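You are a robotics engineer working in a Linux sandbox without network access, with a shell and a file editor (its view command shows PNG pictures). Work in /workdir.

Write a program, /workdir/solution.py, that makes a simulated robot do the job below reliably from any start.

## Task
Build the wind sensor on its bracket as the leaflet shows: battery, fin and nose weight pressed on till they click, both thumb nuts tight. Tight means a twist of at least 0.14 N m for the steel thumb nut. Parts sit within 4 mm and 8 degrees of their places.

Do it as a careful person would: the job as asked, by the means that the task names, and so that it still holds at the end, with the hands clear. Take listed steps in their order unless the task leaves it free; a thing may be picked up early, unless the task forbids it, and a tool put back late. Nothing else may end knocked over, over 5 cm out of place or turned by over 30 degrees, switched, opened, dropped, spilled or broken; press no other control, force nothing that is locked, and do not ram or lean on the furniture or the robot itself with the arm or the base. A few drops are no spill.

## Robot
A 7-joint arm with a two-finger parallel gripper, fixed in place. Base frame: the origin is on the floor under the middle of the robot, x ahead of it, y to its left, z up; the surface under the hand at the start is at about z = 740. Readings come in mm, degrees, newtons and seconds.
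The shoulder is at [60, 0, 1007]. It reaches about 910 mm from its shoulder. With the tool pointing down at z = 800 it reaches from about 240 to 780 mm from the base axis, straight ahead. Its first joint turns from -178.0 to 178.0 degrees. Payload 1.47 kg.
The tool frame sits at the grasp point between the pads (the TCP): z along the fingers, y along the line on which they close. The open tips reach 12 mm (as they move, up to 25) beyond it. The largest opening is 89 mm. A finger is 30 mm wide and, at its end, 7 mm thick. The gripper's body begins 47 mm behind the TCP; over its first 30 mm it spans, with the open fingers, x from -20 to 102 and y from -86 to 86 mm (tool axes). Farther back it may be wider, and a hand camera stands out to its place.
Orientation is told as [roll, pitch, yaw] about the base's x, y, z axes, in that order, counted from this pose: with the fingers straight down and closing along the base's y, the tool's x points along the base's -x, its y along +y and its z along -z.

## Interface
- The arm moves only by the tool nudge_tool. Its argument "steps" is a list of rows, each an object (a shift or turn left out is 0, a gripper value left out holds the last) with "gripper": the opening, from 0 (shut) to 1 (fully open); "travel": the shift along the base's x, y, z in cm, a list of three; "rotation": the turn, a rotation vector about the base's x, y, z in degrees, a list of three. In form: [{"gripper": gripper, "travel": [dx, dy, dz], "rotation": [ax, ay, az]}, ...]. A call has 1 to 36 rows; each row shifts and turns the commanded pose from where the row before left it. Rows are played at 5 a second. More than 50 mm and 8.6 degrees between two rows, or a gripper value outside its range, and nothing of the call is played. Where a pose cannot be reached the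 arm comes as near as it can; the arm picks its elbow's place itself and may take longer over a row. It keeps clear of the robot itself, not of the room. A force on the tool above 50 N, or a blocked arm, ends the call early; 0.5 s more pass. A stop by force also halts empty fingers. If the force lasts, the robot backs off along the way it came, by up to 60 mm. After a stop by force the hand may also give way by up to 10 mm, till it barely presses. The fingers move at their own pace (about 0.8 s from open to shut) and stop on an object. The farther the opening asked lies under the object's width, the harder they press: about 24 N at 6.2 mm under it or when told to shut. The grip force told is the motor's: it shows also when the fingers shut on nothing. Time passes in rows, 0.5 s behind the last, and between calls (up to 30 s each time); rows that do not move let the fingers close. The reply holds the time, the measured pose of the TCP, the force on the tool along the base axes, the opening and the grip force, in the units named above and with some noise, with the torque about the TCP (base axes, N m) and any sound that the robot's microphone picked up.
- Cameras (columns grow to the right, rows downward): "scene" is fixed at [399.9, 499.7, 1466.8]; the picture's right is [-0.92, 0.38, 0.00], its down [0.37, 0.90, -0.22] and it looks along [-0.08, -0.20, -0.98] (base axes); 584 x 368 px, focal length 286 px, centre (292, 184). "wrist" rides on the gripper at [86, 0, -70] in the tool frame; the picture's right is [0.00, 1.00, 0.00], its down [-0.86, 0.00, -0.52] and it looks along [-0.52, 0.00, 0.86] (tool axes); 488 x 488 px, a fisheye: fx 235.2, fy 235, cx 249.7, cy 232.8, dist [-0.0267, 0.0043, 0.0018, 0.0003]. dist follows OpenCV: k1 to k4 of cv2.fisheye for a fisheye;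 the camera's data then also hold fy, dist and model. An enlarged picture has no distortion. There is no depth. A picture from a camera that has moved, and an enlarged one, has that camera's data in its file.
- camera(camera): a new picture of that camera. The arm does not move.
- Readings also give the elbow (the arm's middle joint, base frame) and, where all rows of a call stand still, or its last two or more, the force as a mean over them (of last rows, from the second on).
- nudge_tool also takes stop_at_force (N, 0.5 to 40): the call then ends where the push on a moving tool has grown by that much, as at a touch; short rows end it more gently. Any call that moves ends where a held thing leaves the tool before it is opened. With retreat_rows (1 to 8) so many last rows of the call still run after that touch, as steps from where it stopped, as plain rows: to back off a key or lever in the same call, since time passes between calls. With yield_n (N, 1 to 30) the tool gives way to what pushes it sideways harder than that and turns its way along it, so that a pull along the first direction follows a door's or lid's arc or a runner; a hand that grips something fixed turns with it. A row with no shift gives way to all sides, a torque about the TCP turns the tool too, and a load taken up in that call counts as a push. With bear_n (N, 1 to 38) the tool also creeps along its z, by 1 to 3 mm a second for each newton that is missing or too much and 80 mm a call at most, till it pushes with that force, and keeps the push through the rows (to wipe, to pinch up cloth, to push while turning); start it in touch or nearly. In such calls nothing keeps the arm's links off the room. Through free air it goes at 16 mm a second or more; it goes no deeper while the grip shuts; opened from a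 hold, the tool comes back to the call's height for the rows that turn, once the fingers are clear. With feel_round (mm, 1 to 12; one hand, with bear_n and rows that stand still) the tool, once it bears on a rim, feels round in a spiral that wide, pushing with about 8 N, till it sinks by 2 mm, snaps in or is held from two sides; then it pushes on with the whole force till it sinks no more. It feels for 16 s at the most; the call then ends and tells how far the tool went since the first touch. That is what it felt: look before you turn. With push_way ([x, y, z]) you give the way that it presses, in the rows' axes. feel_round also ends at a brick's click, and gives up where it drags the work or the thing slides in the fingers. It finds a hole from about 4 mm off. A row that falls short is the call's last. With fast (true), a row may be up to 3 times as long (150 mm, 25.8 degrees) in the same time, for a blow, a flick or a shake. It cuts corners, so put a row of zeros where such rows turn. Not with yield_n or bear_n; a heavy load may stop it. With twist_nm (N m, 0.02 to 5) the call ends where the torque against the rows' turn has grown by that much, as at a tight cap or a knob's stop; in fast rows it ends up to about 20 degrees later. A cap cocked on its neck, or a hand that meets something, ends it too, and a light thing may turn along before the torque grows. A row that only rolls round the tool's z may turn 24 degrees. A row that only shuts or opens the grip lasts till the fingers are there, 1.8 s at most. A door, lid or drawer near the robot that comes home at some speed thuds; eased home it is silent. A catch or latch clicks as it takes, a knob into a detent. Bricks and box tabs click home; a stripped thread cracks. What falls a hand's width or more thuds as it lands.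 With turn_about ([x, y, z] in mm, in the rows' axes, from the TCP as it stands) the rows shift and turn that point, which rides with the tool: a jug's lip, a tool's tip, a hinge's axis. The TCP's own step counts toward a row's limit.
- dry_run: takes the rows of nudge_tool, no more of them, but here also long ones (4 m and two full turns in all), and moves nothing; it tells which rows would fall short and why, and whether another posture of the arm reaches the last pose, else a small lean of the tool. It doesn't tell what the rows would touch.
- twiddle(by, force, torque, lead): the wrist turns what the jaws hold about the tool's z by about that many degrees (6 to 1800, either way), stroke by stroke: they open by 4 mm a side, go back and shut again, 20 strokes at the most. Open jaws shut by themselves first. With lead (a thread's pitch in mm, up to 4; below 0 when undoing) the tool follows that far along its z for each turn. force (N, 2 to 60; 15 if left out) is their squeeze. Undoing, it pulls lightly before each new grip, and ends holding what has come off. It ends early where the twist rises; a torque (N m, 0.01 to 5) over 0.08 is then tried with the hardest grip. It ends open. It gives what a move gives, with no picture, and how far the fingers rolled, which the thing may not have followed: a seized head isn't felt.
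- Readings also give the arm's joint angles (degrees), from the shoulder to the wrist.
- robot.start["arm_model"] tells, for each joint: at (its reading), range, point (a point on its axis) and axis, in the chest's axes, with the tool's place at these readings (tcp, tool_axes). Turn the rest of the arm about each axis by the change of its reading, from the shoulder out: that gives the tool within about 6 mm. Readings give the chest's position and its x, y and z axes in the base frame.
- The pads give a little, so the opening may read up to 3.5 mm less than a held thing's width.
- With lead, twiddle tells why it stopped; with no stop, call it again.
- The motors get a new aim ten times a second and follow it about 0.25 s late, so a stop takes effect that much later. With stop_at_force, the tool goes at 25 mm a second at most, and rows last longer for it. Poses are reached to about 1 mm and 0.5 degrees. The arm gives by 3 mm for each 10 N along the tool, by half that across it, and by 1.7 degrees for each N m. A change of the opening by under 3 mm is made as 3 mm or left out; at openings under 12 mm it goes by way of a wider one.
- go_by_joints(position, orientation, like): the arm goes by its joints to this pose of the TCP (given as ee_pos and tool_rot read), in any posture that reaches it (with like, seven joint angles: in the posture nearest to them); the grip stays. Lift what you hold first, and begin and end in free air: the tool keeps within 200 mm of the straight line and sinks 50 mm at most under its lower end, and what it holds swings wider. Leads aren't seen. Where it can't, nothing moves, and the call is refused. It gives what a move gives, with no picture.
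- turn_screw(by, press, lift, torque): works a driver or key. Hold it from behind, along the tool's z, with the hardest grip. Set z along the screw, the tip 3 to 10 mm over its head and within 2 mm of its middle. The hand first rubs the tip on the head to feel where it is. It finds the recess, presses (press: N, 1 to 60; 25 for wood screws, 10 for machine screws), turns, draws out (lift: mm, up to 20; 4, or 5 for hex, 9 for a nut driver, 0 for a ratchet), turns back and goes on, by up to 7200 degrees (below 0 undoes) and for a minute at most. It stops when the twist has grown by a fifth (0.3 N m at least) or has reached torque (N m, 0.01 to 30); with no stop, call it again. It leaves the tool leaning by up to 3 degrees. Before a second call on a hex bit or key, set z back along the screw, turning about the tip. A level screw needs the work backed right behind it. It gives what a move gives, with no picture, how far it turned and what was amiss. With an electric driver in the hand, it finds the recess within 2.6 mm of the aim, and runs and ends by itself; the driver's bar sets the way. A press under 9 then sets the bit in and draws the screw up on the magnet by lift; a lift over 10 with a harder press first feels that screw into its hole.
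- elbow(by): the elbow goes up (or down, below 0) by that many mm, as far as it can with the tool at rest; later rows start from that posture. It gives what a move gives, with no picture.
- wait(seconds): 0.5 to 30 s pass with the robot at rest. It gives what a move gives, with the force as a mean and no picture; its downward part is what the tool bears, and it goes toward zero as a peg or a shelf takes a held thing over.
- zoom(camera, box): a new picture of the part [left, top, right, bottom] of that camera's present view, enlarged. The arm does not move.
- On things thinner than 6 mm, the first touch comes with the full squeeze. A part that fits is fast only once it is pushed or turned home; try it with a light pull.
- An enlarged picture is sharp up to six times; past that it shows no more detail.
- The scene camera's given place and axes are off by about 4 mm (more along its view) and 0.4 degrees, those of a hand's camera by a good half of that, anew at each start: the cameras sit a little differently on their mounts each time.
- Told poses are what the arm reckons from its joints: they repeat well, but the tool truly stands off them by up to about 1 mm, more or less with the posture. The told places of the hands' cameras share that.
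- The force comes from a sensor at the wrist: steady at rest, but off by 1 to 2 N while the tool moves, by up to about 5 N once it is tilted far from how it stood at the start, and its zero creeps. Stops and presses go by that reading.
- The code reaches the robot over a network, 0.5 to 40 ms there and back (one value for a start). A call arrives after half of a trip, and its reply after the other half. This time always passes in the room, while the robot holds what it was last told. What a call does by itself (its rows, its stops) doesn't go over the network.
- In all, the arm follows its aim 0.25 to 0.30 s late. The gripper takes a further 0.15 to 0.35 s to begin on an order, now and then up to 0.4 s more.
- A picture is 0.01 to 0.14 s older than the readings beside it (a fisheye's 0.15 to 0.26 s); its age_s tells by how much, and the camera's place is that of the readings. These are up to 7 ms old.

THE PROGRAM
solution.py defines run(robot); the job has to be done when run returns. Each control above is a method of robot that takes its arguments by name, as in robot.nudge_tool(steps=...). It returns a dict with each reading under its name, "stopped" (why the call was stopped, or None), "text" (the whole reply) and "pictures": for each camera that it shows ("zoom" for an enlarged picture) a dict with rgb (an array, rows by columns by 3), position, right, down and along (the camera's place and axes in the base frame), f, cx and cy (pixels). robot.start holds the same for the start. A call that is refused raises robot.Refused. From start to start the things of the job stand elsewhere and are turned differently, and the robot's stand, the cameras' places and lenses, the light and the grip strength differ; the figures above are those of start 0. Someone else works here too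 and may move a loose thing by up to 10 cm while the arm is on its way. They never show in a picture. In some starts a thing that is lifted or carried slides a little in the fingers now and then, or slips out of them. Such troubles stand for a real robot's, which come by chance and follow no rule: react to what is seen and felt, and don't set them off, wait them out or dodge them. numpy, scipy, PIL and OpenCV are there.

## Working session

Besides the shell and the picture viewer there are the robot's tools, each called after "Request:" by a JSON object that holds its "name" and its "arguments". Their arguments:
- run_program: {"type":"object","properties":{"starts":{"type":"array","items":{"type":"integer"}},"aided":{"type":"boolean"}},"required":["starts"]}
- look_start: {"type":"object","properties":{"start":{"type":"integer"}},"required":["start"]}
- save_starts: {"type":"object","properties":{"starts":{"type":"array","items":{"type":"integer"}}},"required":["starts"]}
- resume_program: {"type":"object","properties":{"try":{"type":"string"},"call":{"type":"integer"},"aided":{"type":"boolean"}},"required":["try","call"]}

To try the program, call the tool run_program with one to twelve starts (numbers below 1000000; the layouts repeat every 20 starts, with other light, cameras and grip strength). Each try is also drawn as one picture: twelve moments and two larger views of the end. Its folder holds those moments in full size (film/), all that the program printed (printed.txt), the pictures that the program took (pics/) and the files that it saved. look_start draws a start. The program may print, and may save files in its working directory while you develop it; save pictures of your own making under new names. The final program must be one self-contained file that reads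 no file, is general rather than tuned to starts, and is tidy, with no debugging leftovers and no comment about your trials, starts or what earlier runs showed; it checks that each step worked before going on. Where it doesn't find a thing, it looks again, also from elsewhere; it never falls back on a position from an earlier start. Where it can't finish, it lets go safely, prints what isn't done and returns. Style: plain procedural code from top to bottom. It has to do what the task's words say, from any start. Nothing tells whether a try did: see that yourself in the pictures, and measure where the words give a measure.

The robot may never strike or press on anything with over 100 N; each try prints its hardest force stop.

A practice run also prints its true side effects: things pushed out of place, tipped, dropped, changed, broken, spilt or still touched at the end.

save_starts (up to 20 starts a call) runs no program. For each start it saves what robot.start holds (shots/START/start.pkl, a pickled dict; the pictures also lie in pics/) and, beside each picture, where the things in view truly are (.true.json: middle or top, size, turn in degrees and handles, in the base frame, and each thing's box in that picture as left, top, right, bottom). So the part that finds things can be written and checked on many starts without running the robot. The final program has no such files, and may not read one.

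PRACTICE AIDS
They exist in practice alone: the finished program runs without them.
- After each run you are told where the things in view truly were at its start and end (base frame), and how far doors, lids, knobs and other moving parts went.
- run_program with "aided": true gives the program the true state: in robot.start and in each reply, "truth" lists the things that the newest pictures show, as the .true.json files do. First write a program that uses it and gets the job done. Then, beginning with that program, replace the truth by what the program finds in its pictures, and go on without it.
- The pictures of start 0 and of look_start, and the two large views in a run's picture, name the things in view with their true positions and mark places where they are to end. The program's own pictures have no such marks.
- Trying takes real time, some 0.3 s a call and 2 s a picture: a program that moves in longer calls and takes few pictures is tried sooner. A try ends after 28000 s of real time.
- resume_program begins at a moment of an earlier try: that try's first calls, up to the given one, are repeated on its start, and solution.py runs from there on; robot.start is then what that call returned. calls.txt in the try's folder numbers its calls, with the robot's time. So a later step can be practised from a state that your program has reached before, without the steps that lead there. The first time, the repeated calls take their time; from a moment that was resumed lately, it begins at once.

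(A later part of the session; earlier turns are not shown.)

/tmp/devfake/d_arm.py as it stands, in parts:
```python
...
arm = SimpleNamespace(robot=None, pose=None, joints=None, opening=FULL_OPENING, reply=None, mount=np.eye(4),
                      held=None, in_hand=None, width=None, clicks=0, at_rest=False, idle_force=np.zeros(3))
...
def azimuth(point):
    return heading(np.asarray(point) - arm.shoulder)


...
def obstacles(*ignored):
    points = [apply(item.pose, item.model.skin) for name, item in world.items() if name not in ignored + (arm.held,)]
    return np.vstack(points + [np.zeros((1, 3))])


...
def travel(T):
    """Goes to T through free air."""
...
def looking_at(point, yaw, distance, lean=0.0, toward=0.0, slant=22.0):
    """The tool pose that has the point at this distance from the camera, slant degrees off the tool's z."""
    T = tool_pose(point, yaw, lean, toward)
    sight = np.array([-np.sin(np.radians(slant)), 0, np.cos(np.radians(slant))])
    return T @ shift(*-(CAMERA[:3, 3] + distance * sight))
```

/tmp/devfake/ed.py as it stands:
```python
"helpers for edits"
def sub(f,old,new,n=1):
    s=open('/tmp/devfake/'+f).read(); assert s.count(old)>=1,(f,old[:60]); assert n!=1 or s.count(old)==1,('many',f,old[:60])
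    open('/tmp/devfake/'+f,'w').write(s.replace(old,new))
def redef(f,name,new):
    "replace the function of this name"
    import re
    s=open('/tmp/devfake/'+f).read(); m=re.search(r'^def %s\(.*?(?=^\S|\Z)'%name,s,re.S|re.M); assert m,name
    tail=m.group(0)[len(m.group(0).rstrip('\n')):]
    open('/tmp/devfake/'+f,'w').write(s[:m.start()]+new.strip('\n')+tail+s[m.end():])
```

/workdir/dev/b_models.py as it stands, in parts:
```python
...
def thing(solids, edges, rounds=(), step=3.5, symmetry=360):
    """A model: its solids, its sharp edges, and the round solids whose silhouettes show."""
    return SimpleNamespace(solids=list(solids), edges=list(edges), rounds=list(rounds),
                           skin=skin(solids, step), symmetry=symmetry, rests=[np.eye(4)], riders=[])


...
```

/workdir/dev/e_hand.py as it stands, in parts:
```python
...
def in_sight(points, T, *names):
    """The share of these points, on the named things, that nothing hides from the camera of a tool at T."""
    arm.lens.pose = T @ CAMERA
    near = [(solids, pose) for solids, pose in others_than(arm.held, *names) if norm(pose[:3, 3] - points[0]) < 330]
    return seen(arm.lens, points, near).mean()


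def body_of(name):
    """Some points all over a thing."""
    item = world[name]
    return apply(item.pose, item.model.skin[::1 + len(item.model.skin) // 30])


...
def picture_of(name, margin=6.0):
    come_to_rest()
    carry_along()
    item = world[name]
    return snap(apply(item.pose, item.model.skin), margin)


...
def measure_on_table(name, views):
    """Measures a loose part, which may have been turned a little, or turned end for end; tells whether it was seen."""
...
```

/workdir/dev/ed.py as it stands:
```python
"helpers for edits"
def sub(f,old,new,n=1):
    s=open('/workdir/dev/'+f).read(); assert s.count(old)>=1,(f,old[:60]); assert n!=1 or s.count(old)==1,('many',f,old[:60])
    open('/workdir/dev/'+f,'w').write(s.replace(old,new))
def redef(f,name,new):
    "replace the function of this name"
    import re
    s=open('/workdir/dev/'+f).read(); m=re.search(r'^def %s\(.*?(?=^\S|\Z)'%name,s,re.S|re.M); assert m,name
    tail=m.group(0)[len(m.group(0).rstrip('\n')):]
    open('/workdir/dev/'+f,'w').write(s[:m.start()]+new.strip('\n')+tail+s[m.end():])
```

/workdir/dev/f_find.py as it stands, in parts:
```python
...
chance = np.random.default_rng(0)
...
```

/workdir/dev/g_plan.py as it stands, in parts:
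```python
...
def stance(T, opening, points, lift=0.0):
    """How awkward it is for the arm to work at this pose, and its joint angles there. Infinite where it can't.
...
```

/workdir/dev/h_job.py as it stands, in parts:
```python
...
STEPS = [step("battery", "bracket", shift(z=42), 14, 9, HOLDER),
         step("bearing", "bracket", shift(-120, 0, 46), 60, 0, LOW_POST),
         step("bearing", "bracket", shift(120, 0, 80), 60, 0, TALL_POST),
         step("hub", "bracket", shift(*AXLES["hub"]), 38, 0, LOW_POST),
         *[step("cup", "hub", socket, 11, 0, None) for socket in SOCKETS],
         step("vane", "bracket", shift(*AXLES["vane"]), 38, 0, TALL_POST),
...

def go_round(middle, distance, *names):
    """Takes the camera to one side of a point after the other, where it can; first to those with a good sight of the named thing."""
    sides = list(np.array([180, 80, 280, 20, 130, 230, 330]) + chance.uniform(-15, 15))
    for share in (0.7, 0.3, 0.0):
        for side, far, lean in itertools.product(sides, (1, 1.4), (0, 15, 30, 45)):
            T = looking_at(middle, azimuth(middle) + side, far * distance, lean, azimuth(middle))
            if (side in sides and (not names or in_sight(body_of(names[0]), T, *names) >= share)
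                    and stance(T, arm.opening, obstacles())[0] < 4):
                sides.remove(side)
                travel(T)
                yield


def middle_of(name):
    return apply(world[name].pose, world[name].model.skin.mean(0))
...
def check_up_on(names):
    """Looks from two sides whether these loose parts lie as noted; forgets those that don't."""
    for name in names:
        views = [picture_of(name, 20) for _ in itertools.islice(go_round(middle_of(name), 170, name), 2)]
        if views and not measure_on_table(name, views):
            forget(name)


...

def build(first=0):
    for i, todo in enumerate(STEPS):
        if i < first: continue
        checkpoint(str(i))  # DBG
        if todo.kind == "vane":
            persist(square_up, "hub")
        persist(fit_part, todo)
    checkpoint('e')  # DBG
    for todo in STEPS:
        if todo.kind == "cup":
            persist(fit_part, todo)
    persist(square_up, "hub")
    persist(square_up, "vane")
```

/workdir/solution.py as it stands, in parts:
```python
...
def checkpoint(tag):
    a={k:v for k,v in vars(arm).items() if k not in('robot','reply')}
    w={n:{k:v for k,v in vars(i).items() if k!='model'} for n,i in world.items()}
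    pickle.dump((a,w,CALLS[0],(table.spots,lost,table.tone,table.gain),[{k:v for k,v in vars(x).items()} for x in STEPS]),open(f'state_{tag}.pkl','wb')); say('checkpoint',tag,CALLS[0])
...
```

```bash
cd /workdir/dev; cat > p1.py <<'E'
from ed import *
redef('h_job.py','go_round','''
def go_round(middle, distance, *names):
    """Takes the camera to one side of a point after the other, where it can; first to those with a good sight of the named thing."""
    sides, bearing = list(np.array([180, 80, 280, 20, 130, 230, 330]) + chance.uniform(-15, 15)), azimuth(middle)
    leans = [(lean, bearing) for lean in (0, 15, 30, 45)] + [(lean, bearing + 55 * np.sign(bearing)) for lean in (45, 60) if abs(bearing) > 90]
    for share in (0.7, 0.3, 0.0):
        for side, far, lean in itertools.product(sides, (1, 1.4), leans):
            T = looking_at(middle, bearing + side, far * distance, *lean)
            if (side in sides and (not names or in_sight(body_of(names[0]), T, *names) >= share)
                    and stance(T, arm.opening, obstacles())[0] < 4):
                sides.remove(side)
                travel(T)
                yield
''')
sub('h_job.py','''        if views and not measure_on_table(name, views):''','''        if not measure_on_table(name, views or [picture_of(name, 20)]):''')
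E
python3 p1.py; cat res.sh; ./res.sh 046 171 3
```

```text
#!/bin/bash
# res.sh RUN START TAG [extra.py] : builds a solution that goes on from a checkpoint, and tells the call number
cd /workdir/dev; echo "RUN,TAG='$1_start$2/','$3'" > /tmp/which.py; ./build.sh /tmp/which.py x2.py $4; grep "^# checkpoint $3 " ../runs/$1_start$2/log.txt
# checkpoint 3 188
```

Request:
{"name": "resume_program", "arguments": {"try": "046_start171", "call": 188, "aided": true}}

```text
start 171: the program ran to its end; ended at 1383 s after 569 calls; force stops 0; side effects: none; picture: runs/047_start171/film.png
truly, at the start (base frame, mm): bearing middle [156.0, 615.0, 751.0], turned 45.0 degrees; bearing middle [-180.0, 635.0, 751.0], turned -14.0 degrees; rotor hub middle [-270.0, 353.0, 754.0], turned -46.0 degrees; wind cup middle [67.0, 640.0, 748.0], turned -13.0 degrees; wind cup middle [-27.0, 488.0, 748.0], turned -95.0 degrees; wind cup middle [65.0, 473.0, 749.0], turned 177.0 degrees; vane arm middle [294.0, 426.0, 754.0], turned 85.0 degrees; tail fin middle [442.0, 654.0, 787.0], turned 5.0 degrees; nose weight middle [243.0, 571.0, 751.0], turned 177.0 degrees; sensor battery middle [257.0, 653.0, 756.0], turned 150.0 degrees; steel thumb nut middle [9.0, 393.0, 748.0], turned 37.0 degrees; steel thumb nut middle [190.0, 390.0, 748.0], turned 132.0 degrees; cup stand middle [-200.0, 508.0, 752.0], turned 0.0 degrees
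truly, at the end (base frame, mm): bearing middle [250.0, 520.0, 831.0], turned 16.0 degrees; rotor hub middle [11.0, 520.0, 822.0], turned -2.0 degrees; wind cup middle [14.0, 468.0, 826.0], turned -92.0 degrees; wind cup middle [54.0, 549.0, 826.0], turned 28.0 degrees; wind cup middle [-36.0, 542.0, 827.0], turned 149.0 degrees; vane arm middle [284.0, 520.0, 856.0], turned 0.0 degrees; tail fin middle [367.0, 519.0, 888.0], turned -1.0 degrees; nose weight middle [199.0, 520.0, 865.0], turned -122.0 degrees; sensor battery middle [130.0, 520.0, 798.0], turned -180.0 degrees; steel thumb nut middle [250.0, 520.0, 879.0], turned 156.0 degrees; steel thumb nut middle [10.0, 520.0, 845.0], turned -107.0 degrees; fin stand middle [436.0, 654.0, 748.0], turned 5.0 degrees; leaflet middle [102.0, 826.0, 873.0], turned 7.0 degrees
fit_part: the hub is no longer where it was
fit_part: stopped on the way (the held thing left the tool; the commanded pose is now the measured one)
fit_part: stopped on the way (stopped in row 5: the held thing left the tool; the commanded pose is now the measured one)
```

```bash
cd /workdir/dev
cat > p1.py <<'E'
from ed import *
sub('h_job.py','''def build(first=0):
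    for i, todo in enumerate(STEPS):
        if i < first: continue
        checkpoint(str(i))  # DBG
''','''def build():
    for todo in STEPS:
        if STEPS.index(todo) < globals().get("FIRST", 0): continue  # DBG
        checkpoint(str([id(s) for s in STEPS].index(id(todo))))  # DBG
''')
sub('h_job.py','STEPS.index(todo) <','[id(s) for s in STEPS].index(id(todo)) <')
E
python3 p1.py; cat x2.py; grep -n "build(" *.py | grep -v "^h_job" | head; cat > final.sh <<'E'
#!/bin/bash
# final.sh [target] : the clean single file
cd /workdir/dev
for f in $(ls [a-m]_*.py); do grep -v '^from [a-m]_[a-z]* import \*' $f | grep -v '# DBG$'; echo; echo; done | python3 -c "import sys; sys.stdout.write(sys.stdin.read().rstrip()+'\n')" > ${1:-../solution.py}
python3 -m py_compile ${1:-../solution.py}
E
chmod +x final.sh; ./final.sh /tmp/clean.py; wc /tmp/clean.py; for n in 100 110 120 130 140; do echo $n $(awk -v n=$n 'length>n' /tmp/clean.py | wc -l); done; python3 -c "import black" ; python3 -c "import yapf"; python3 -c "import pycodestyle"; cat > unused.py <<'E'
import ast,sys,collections,builtins
src=open(sys.argv[1]).read(); t=ast.parse(src)
loads=collections.Counter(n.id for n in ast.walk(t) if isinstance(n,ast.Name) and isinstance(n.ctx,ast.Load))
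top=[]
for n in t.body:
    if isinstance(n,(ast.FunctionDef,ast.ClassDef)): top.append(n.name)
    elif isinstance(n,ast.Assign): top+=[x.id for tt in n.targets for x in ast.walk(tt) if isinstance(x,ast.Name)]
    elif isinstance(n,(ast.Import,ast.ImportFrom)): top+=[a.asname or a.name for a in n.names]
print('unused top',[x for x in top if not loads[x]]); print('twice',[x for x,c in collections.Counter(top).items() if c>1])
for f in [n for n in t.body if isinstance(n,ast.FunctionDef)]:
    st={n.id for n in ast.walk(f) if isinstance(n,ast.Name) and isinstance(n.ctx,ast.Store)}|{a.arg for n in ast.walk(f) if isinstance(n,ast.arguments) for a in n.args+[x for x in (n.vararg,n.kwarg) if x]}|{n.name for n in ast.walk(f) if isinstance(n,(ast.FunctionDef,ast.ExceptHandler)) and n is not f}
    ld={n.id for n in ast.walk(f) if isinstance(n,ast.Name) and isinstance(n.ctx,ast.Load)}
    if st-ld-{'_',None}: print(f.name,'unused',st-ld-{'_',None})
    und=ld-st-set(top)-set(dir(builtins))
    if und: print(f.name,'UNDEFINED',und)
    if st&set(top): print(f.name,'shadows',st&set(top))
E
python3 unused.py /tmp/clean.py
```

```text
def run(robot):
    restore(robot,RUN,TAG)
    try: build(int(TAG))
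    except Trouble as e: print('Not finished',e)
fake.py:45:    try: build()
p1.py:2:sub('h_job.py','''def build(first=0):
p1.py:6:''','''def build():
x2.py:3:    try: build(int(TAG))
  2277  14186 107903 /tmp/clean.py
100 248
110 154
120 65
130 29
140 6
unused top ['reach_of', 'run']
twice ['FIN', 'BOWL', 'CUP']
line shadows {'step'}
outline shadows {'step'}
rectangle shadows {'step'}
uprights shadows {'step'}
box_edges shadows {'step'}
skin shadows {'step'}
thing shadows {'step'}
may_lie shadows {'turns'}
round_thing shadows {'step'}
edge_matches shadows {'across'}
edge_errors shadows {'across'}
settle shadows {'pick'}
slide shadows {'step', 'across'}
forward shadows {'turns'}
postures shadows {'table', 'swing'}
between shadows {'step', 'swing'}
go_straight shadows {'step'}
feel_to shadows {'step'}
largest_part unused {'count'}
overlooks shadows {'stance'}
tumbled shadows {'step'}
fallen_grips shadows {'step'}
plan_step shadows {'turns'}Traceback (most recent call last):
  File "<string>", line 1, in <module>
    import black
ModuleNotFoundError: No module named 'black'
Traceback (most recent call last):
  File "<string>", line 1, in <module>
    import yapf
ModuleNotFoundError: No module named 'yapf'
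Traceback (most recent call last):
  File "<string>", line 1, in <module>
    import pycodestyle
ModuleNotFoundError: No module named 'pycodestyle'
```

```bash
cd /workdir/dev; for f in [a-h]_*.py; do awk -v f=$f 'length>120 && !/# DBG$/ {print f":"NR": "$0}' $f; done; grep -n "turns(" [a-h]_*.py | cut -c1-60; grep -n "across(" [a-h]_*.py | cut -c1-80
```

```text
b_models.py:58: BEARING = round_thing([(11, 0, 21.2)], [(8.92, 22.05), (5.6, 22.05), (3.33, 21), (10.97, 21.3), (11, 0.45), (8.92, 0), (5.6, 0)])
b_models.py:65: HUB = round_thing([(27.95, 0, 13.2), (9, 14, 27.9)], [(27.94, 13.2), (27.94, 0), (8.98, 27.45), (3.8, 28), (9, 14), (4.2, 0)], 120)
b_models.py:70:              [circle(10, 27.8), circle(3.2, 27.8), circle(10, 11.8, -52), circle(2.8, 24.4, -52), circle(10.1, 0.2, -52),
b_models.py:71:               rectangle(97.7, 122.3, -2.25, 2.25, 15.05, step=1), rectangle(92, 128, -7, 7, 15.6, 2), rectangle(92, 128, -7, 7, 0.3, 2)]
b_models.py:72:              + [line((a, y, z), (b, y, z), 2.5) for y in (-5.95, 5.95) for z in (0.3, 11.8) for a, b in ((-43, -10), (10, 91))],
b_models.py:77: FIN = thing([box(-12, 12, -2, 2, -12, 0)] + [box(-18 + (z + 8) / 2.4, min(30, 18 + z / 2.25), -2, 2, z, z + 8) for z in range(0, 72, 8)],
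b_models.py:83: FIN_STAND = thing([box(-40, 40, -25, 25, 0, 17)], [rectangle(-39.8, 39.8, -24.8, 24.8, z, 5, 2.5) for z in (0.3, 16.8)], symmetry=180)
b_models.py:95:                   [rectangle(-95, 95, -38, 38, 4.7, 5, 4), rectangle(-95, 95, -38, -8, 20, 5, 4), rectangle(-95, 95, -1, 5, 24.5, 1, 4)]
b_models.py:113: LEAFLET = thing([box(-210, 210, -96, 96, 0, 10)] + [box(-210, 210, -99 + 14.6 * k, 96, 0, 25.5 * (k + 1)) for k in range(10)],
c_fit.py:186:         fits.append(fit(model, fits[-1].pose, views, (5, 5, 5, 10, 10, 10), 5, others, about=shift(*model.skin.mean(0))))
c_fit.py:196:         errors = lambda u: np.vstack([edge_errors(m, nudged(guess, u[6:]), nudged(m.view.told, u[:6])) for m in matches])
d_arm.py:120:     """The least distance from the hand, the wrist and a load to the points and the table, whose height is well known."""
d_arm.py:264:         reply = note(arm.robot.go_by_joints(position=T[:3, 3].tolist(), orientation=angles.tolist(), like=joints.tolist()))
e_hand.py:79: def measure(name, views, spread, turnings=([np.eye(4)],), reach=8.0, enough=CLEARLY_SEEN, ways=np.eye(3)[:2], fewest=0, **options):
e_hand.py:80:     """Fits a thing to views; tells whether it was seen. While the fit is poor, searches through one turning after the other.
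e_hand.py:112:     """Corrects a loose part's pose: a battery's way up is told by its lettering, and a fallen part lies flat on the table."""
e_hand.py:145:     was_seen = arm.opening > arm.width / 2 and measure(arm.held, views, spread, turnings, 8, enough, arm.pose[:3, [0, 2]].T, about=pads,
e_hand.py:167:     return measure(base, [whole] + views, (0.8, 0.8, 0.6, 1, 1.5, 3 if from_above else 0.3), turnings[:3 * from_above], 1.25, 0.75,
f_find.py:11:          "fin stand": (FIN_STAND, "wood"), "fin": (FIN, "red"), "vane": (VANE, "grey"), "hub": (HUB, "grey"), "cup": (CUP, "black"),
f_find.py:12:          "battery": (BATTERY, "blue"), "nose": (NOSE, "brass"), "nut": (NUT, "white"), "bearing": (BEARING, "grey blue")}
f_find.py:60:     return SimpleNamespace(eye=eye, grid=grid, tone=tone, shown=shown, bare=bare, top=ndimage.binary_erosion(top, iterations=3))
f_find.py:81:     return ndimage.distance_transform_edt(~outlines(placed_solids, lambda points: cells_of(chart, points), chart.bare.shape)) * CELL <= margin
f_find.py:92:     """For each yaw, the best of the spots for a thing whose probes, pairs of points and a map, should all score high."""
f_find.py:108:     for k, values in ((9, 1.0 * (chart.shown & ~chart.bare & (chart.tone[..., 0] > -0.4) & (chart.tone[..., 1] < 0))), (-9, 1.0 * chart.bare)):
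f_find.py:109:         for edge in ([line((-200, k, 0), (200, k, 0), 20)], [line((x, 10, 0), (x, 70, 0), 6) for x in (k - 210, 210 - k)]):
f_find.py:114:     _, T = best_spots(chart, probes, chart.grid[::3, ::3][border[::3, ::3]], azimuth(chart.eye) - 90 + np.arange(-80, 81, 2))[0]
f_find.py:115:     score, T = best_spots(chart, probes, chart.grid[norm(chart.grid - T[:3, 3]) < 25], yaw_of(T) + np.arange(-3, 3.1, 0.5))[0]
f_find.py:151:     return [(score, T @ FIN.rests[0]) for score, T in best_spots(chart, probes, stand[None, :3, 3], yaw_of(stand) + np.array([0, 180]))]
f_find.py:192:     ways = sorted(itertools.product((0, -32, 32, -64, 64), STANCES), key=lambda way: STANCES.index(way[1]) + abs(way[0]) / 30)
f_find.py:193:     return [overlook(bearing + by + chance.uniform(-6, 6), *stance) for by, stance in ways if abs(bearing + by) < SWING + 16]
f_find.py:241:     """The places of the patches that nothing known accounts for; first the compact ones of a part's colour near where it was lost."""
f_find.py:248:     peaks = (score == ndimage.maximum_filter(score, int(4 * size))) & (score > 0.02) & (norm((chart.grid - chart.eye)[..., :2]) < 1.2 * height)
f_find.py:255:     ahead = lambda placed: [(solids, T) for solids, T in placed if (T[:3, 3] - view.pose[:3, 3]) @ view.pose[:3, 2] > 20]
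f_find.py:274:     """Poses of any sort near a spot in which a part would lie on its colour, and on all of it, in the views; best first."""
f_find.py:280:     blots = [blot(values, project(view, spot), (size + 15) * scale) / scale for view, values, scale in zip(views, maps, scales)]
f_find.py:303:     return [shift(*places[i]) @ turn(*rotations[i].as_rotvec(degrees=True)) @ shift(*-middle) for i in kept[np.argsort(-score[kept])]]
f_find.py:313:     tones = np.vstack([sample(shade_of(view.rgb), project(view, points[seen(view, points, others_than(*ignored))])) for view in views])
f_find.py:325:         level = [upright((*place[:2], TABLE), yaw) @ centred for place in (apply(guesses[0], middle), spot) for yaw in yaws_of(model, rest)]
f_find.py:326:         fits.append(search(model, level, views, LOOSE if model is CUP else STANDING, 10, others, about=level_frame(model, rest)))
g_plan.py:49:                 in product(range(-60, 61, 12), [*circle_of(12), 177.7, -177.7], (0, 180), (5, 0, -1, -2)) if depth > 0 or abs(lean) > 150]
g_plan.py:52:                 + [across(shift(x, 0, z) @ turn(y=lean) @ turn(z=flip), 4, depth, 7 - depth / 2) for (x, z), lean, flip, depth
g_plan.py:75:         return [pinch((0, 0, 15), yaw, lean, 22 + yaw % 180 / 6.4, yaw % 180 / 90) for yaw, lean in product(range(0, 360, 90), leans)]
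g_plan.py:80:         grips += [pinch((0, 0, z), yaw, lean, width, 2 + heights.index(z) + 0.6 * max(0, abs(aside) - 9), aside) for z, yaw, lean, aside
g_plan.py:98:         grips = [pinch((0, 0, 4.5), yaw, lean, 27.8, 0.6 * abs(lean), 0) for yaw in range(0, 360, 15) for lean in range(-8, 9, 2)]
g_plan.py:141:             if all(gap_after(name, v * share + 2 * UP, points) > tightest for share in np.linspace(0, 1, length // 7 + 1)):
g_plan.py:159:         if way_is_clear(way_through(T, joints, between(T, aside, 8) + between(aside, shift(z=22) @ aside, 8)), width, points):
g_plan.py:172:         if (hand_height(T, grip.width) < 0.4 or all(hand_height(place @ grip.shut, grip.width) < 0.4 for place in places)
g_plan.py:195:     """How ill spots suit as places for a part: they should be well within reach and the table's edge, with room from the points."""
g_plan.py:196:     cramped = (room - cdist(spots[:, :2], points[:, :2]).min(1)).clip(min=0) / 6 + (100 - from_edge(spots)).clip(min=0) / 15
g_plan.py:197:     return cramped + abs(norm((spots - arm.shoulder)[:, :2]) - 500) / 60 + (abs(np.array([azimuth(spot) for spot in spots])) - 95).clip(min=0)
g_plan.py:201:     """The pose in which the shut fingers can bear on a part, and the shift that draws it to the best place; None where there is none."""
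g_plan.py:205:     shifts = np.array([v for v in level_shifts(name, (40, 80, 120), points) if from_edge(body + v).min() > 40]).reshape(-1, 3)
g_plan.py:213:             if cost + nearer / 6 + costs[i] < best[0] and way_is_clear(straight_way(T, joints, shift(*shifts[i]) @ T), 0, points):
g_plan.py:222:         return [T @ shift(z=12) @ FIN.rests[0] for T in spun(world["fin stand"].pose, 180)] if "fin stand" in world else []
h_job.py:17: HOLDER, LOW_POST, TALL_POST = [(x, y, 43 + 12 * (x * y > 0)) for x in (-24, 24) for y in (-17, 17)], post(-120, 56), post(120, 90)
h_job.py:51:     """Takes the camera to one side of a point after the other, where it can; first to those with a good sight of the named thing."""
h_job.py:53:     leans = [(lean, bearing) for lean in (0, 15, 30, 45)] + [(lean, bearing + 55 * np.sign(bearing)) for lean in (45, 60) if abs(bearing) > 90]
h_job.py:85:     views = [snap(apply(bracket.pose, focus), 7) for _ in itertools.islice(go_round(apply(bracket.pose, [0, 0, 70]), 230), 4)
h_job.py:249:     play(between(arm.aim, shift(*v) @ arm.aim, 4), bear_n=float(np.clip(4 + arm.idle_force[2], 1, 38)), push_way=[0, 0, -1])
h_job.py:280:     if kind == "fin" or cdist(apply(item.pose, item.model.skin[::9])[:, :2], apply(poses["bracket"], SENSOR.skin)[:, :2]).min() > 80:
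h_job.py:285:         stand_ins[i] = SimpleNamespace(model=ROTOR if (each.kind, kind) == ("hub", "cup") else KINDS[each.kind][0], pose=poses[each.kind])
h_job.py:318:         holds = [("vane", pinch((x, 0, 2), yaw, lean, 11.8)) for x in (45, 70) for yaw in (0, 180) for lean in range(-30, 31, 10)]
h_job.py:466:             best = min(best, (grip.cost + stance(pose @ grip.tool, grip.opening, points)[0], grip), key=lambda entry: entry[0])
h_job.py:556:     return min(spun(seat_of(todo), 1 if todo.kind == "vane" else item.model.symmetry), key=lambda T: norm(offset(T, item.pose)[3:]))
h_job.py:579:     fits = [fit(item.model, item.pose, views, LOOSE, 3, others_than(name)), search(item.model, guesses, views, LOOSE, 2.5, others_than(name))]
e_hand.py:61:def turns(frame, axis, angles):
e_hand.py:128:    turnings = [turns(level, "z", range(-12, 1
e_hand.py:138:    turnings = [turns(pads, "y", range(-30, 31
e_hand.py:140:        turnings += [turns(shift(*BOWL.centre)
e_hand.py:142:        turnings += [turns(np.eye(4), "z", np.
e_hand.py:163:    turnings = [[turn(z=yaw) @ nod for yaw in 
g_plan.py:27:def across(frame, width, depth, cost, askew=0.0):
g_plan.py:35:    return across(frame, 40, depth, abs(spin) / 10 + abs(wrap(lean,
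g_plan.py:41:    return across(frame, 33, depth + abs(askew) / 4, 8 + abs(lean) 
g_plan.py:52:                + [across(shift(x, 0, z) @ turn(y=lean) @ turn(z=fl
g_plan.py:59:    return [across(frame @ turn(y=lean), width, depth, (7 - depth) 
```

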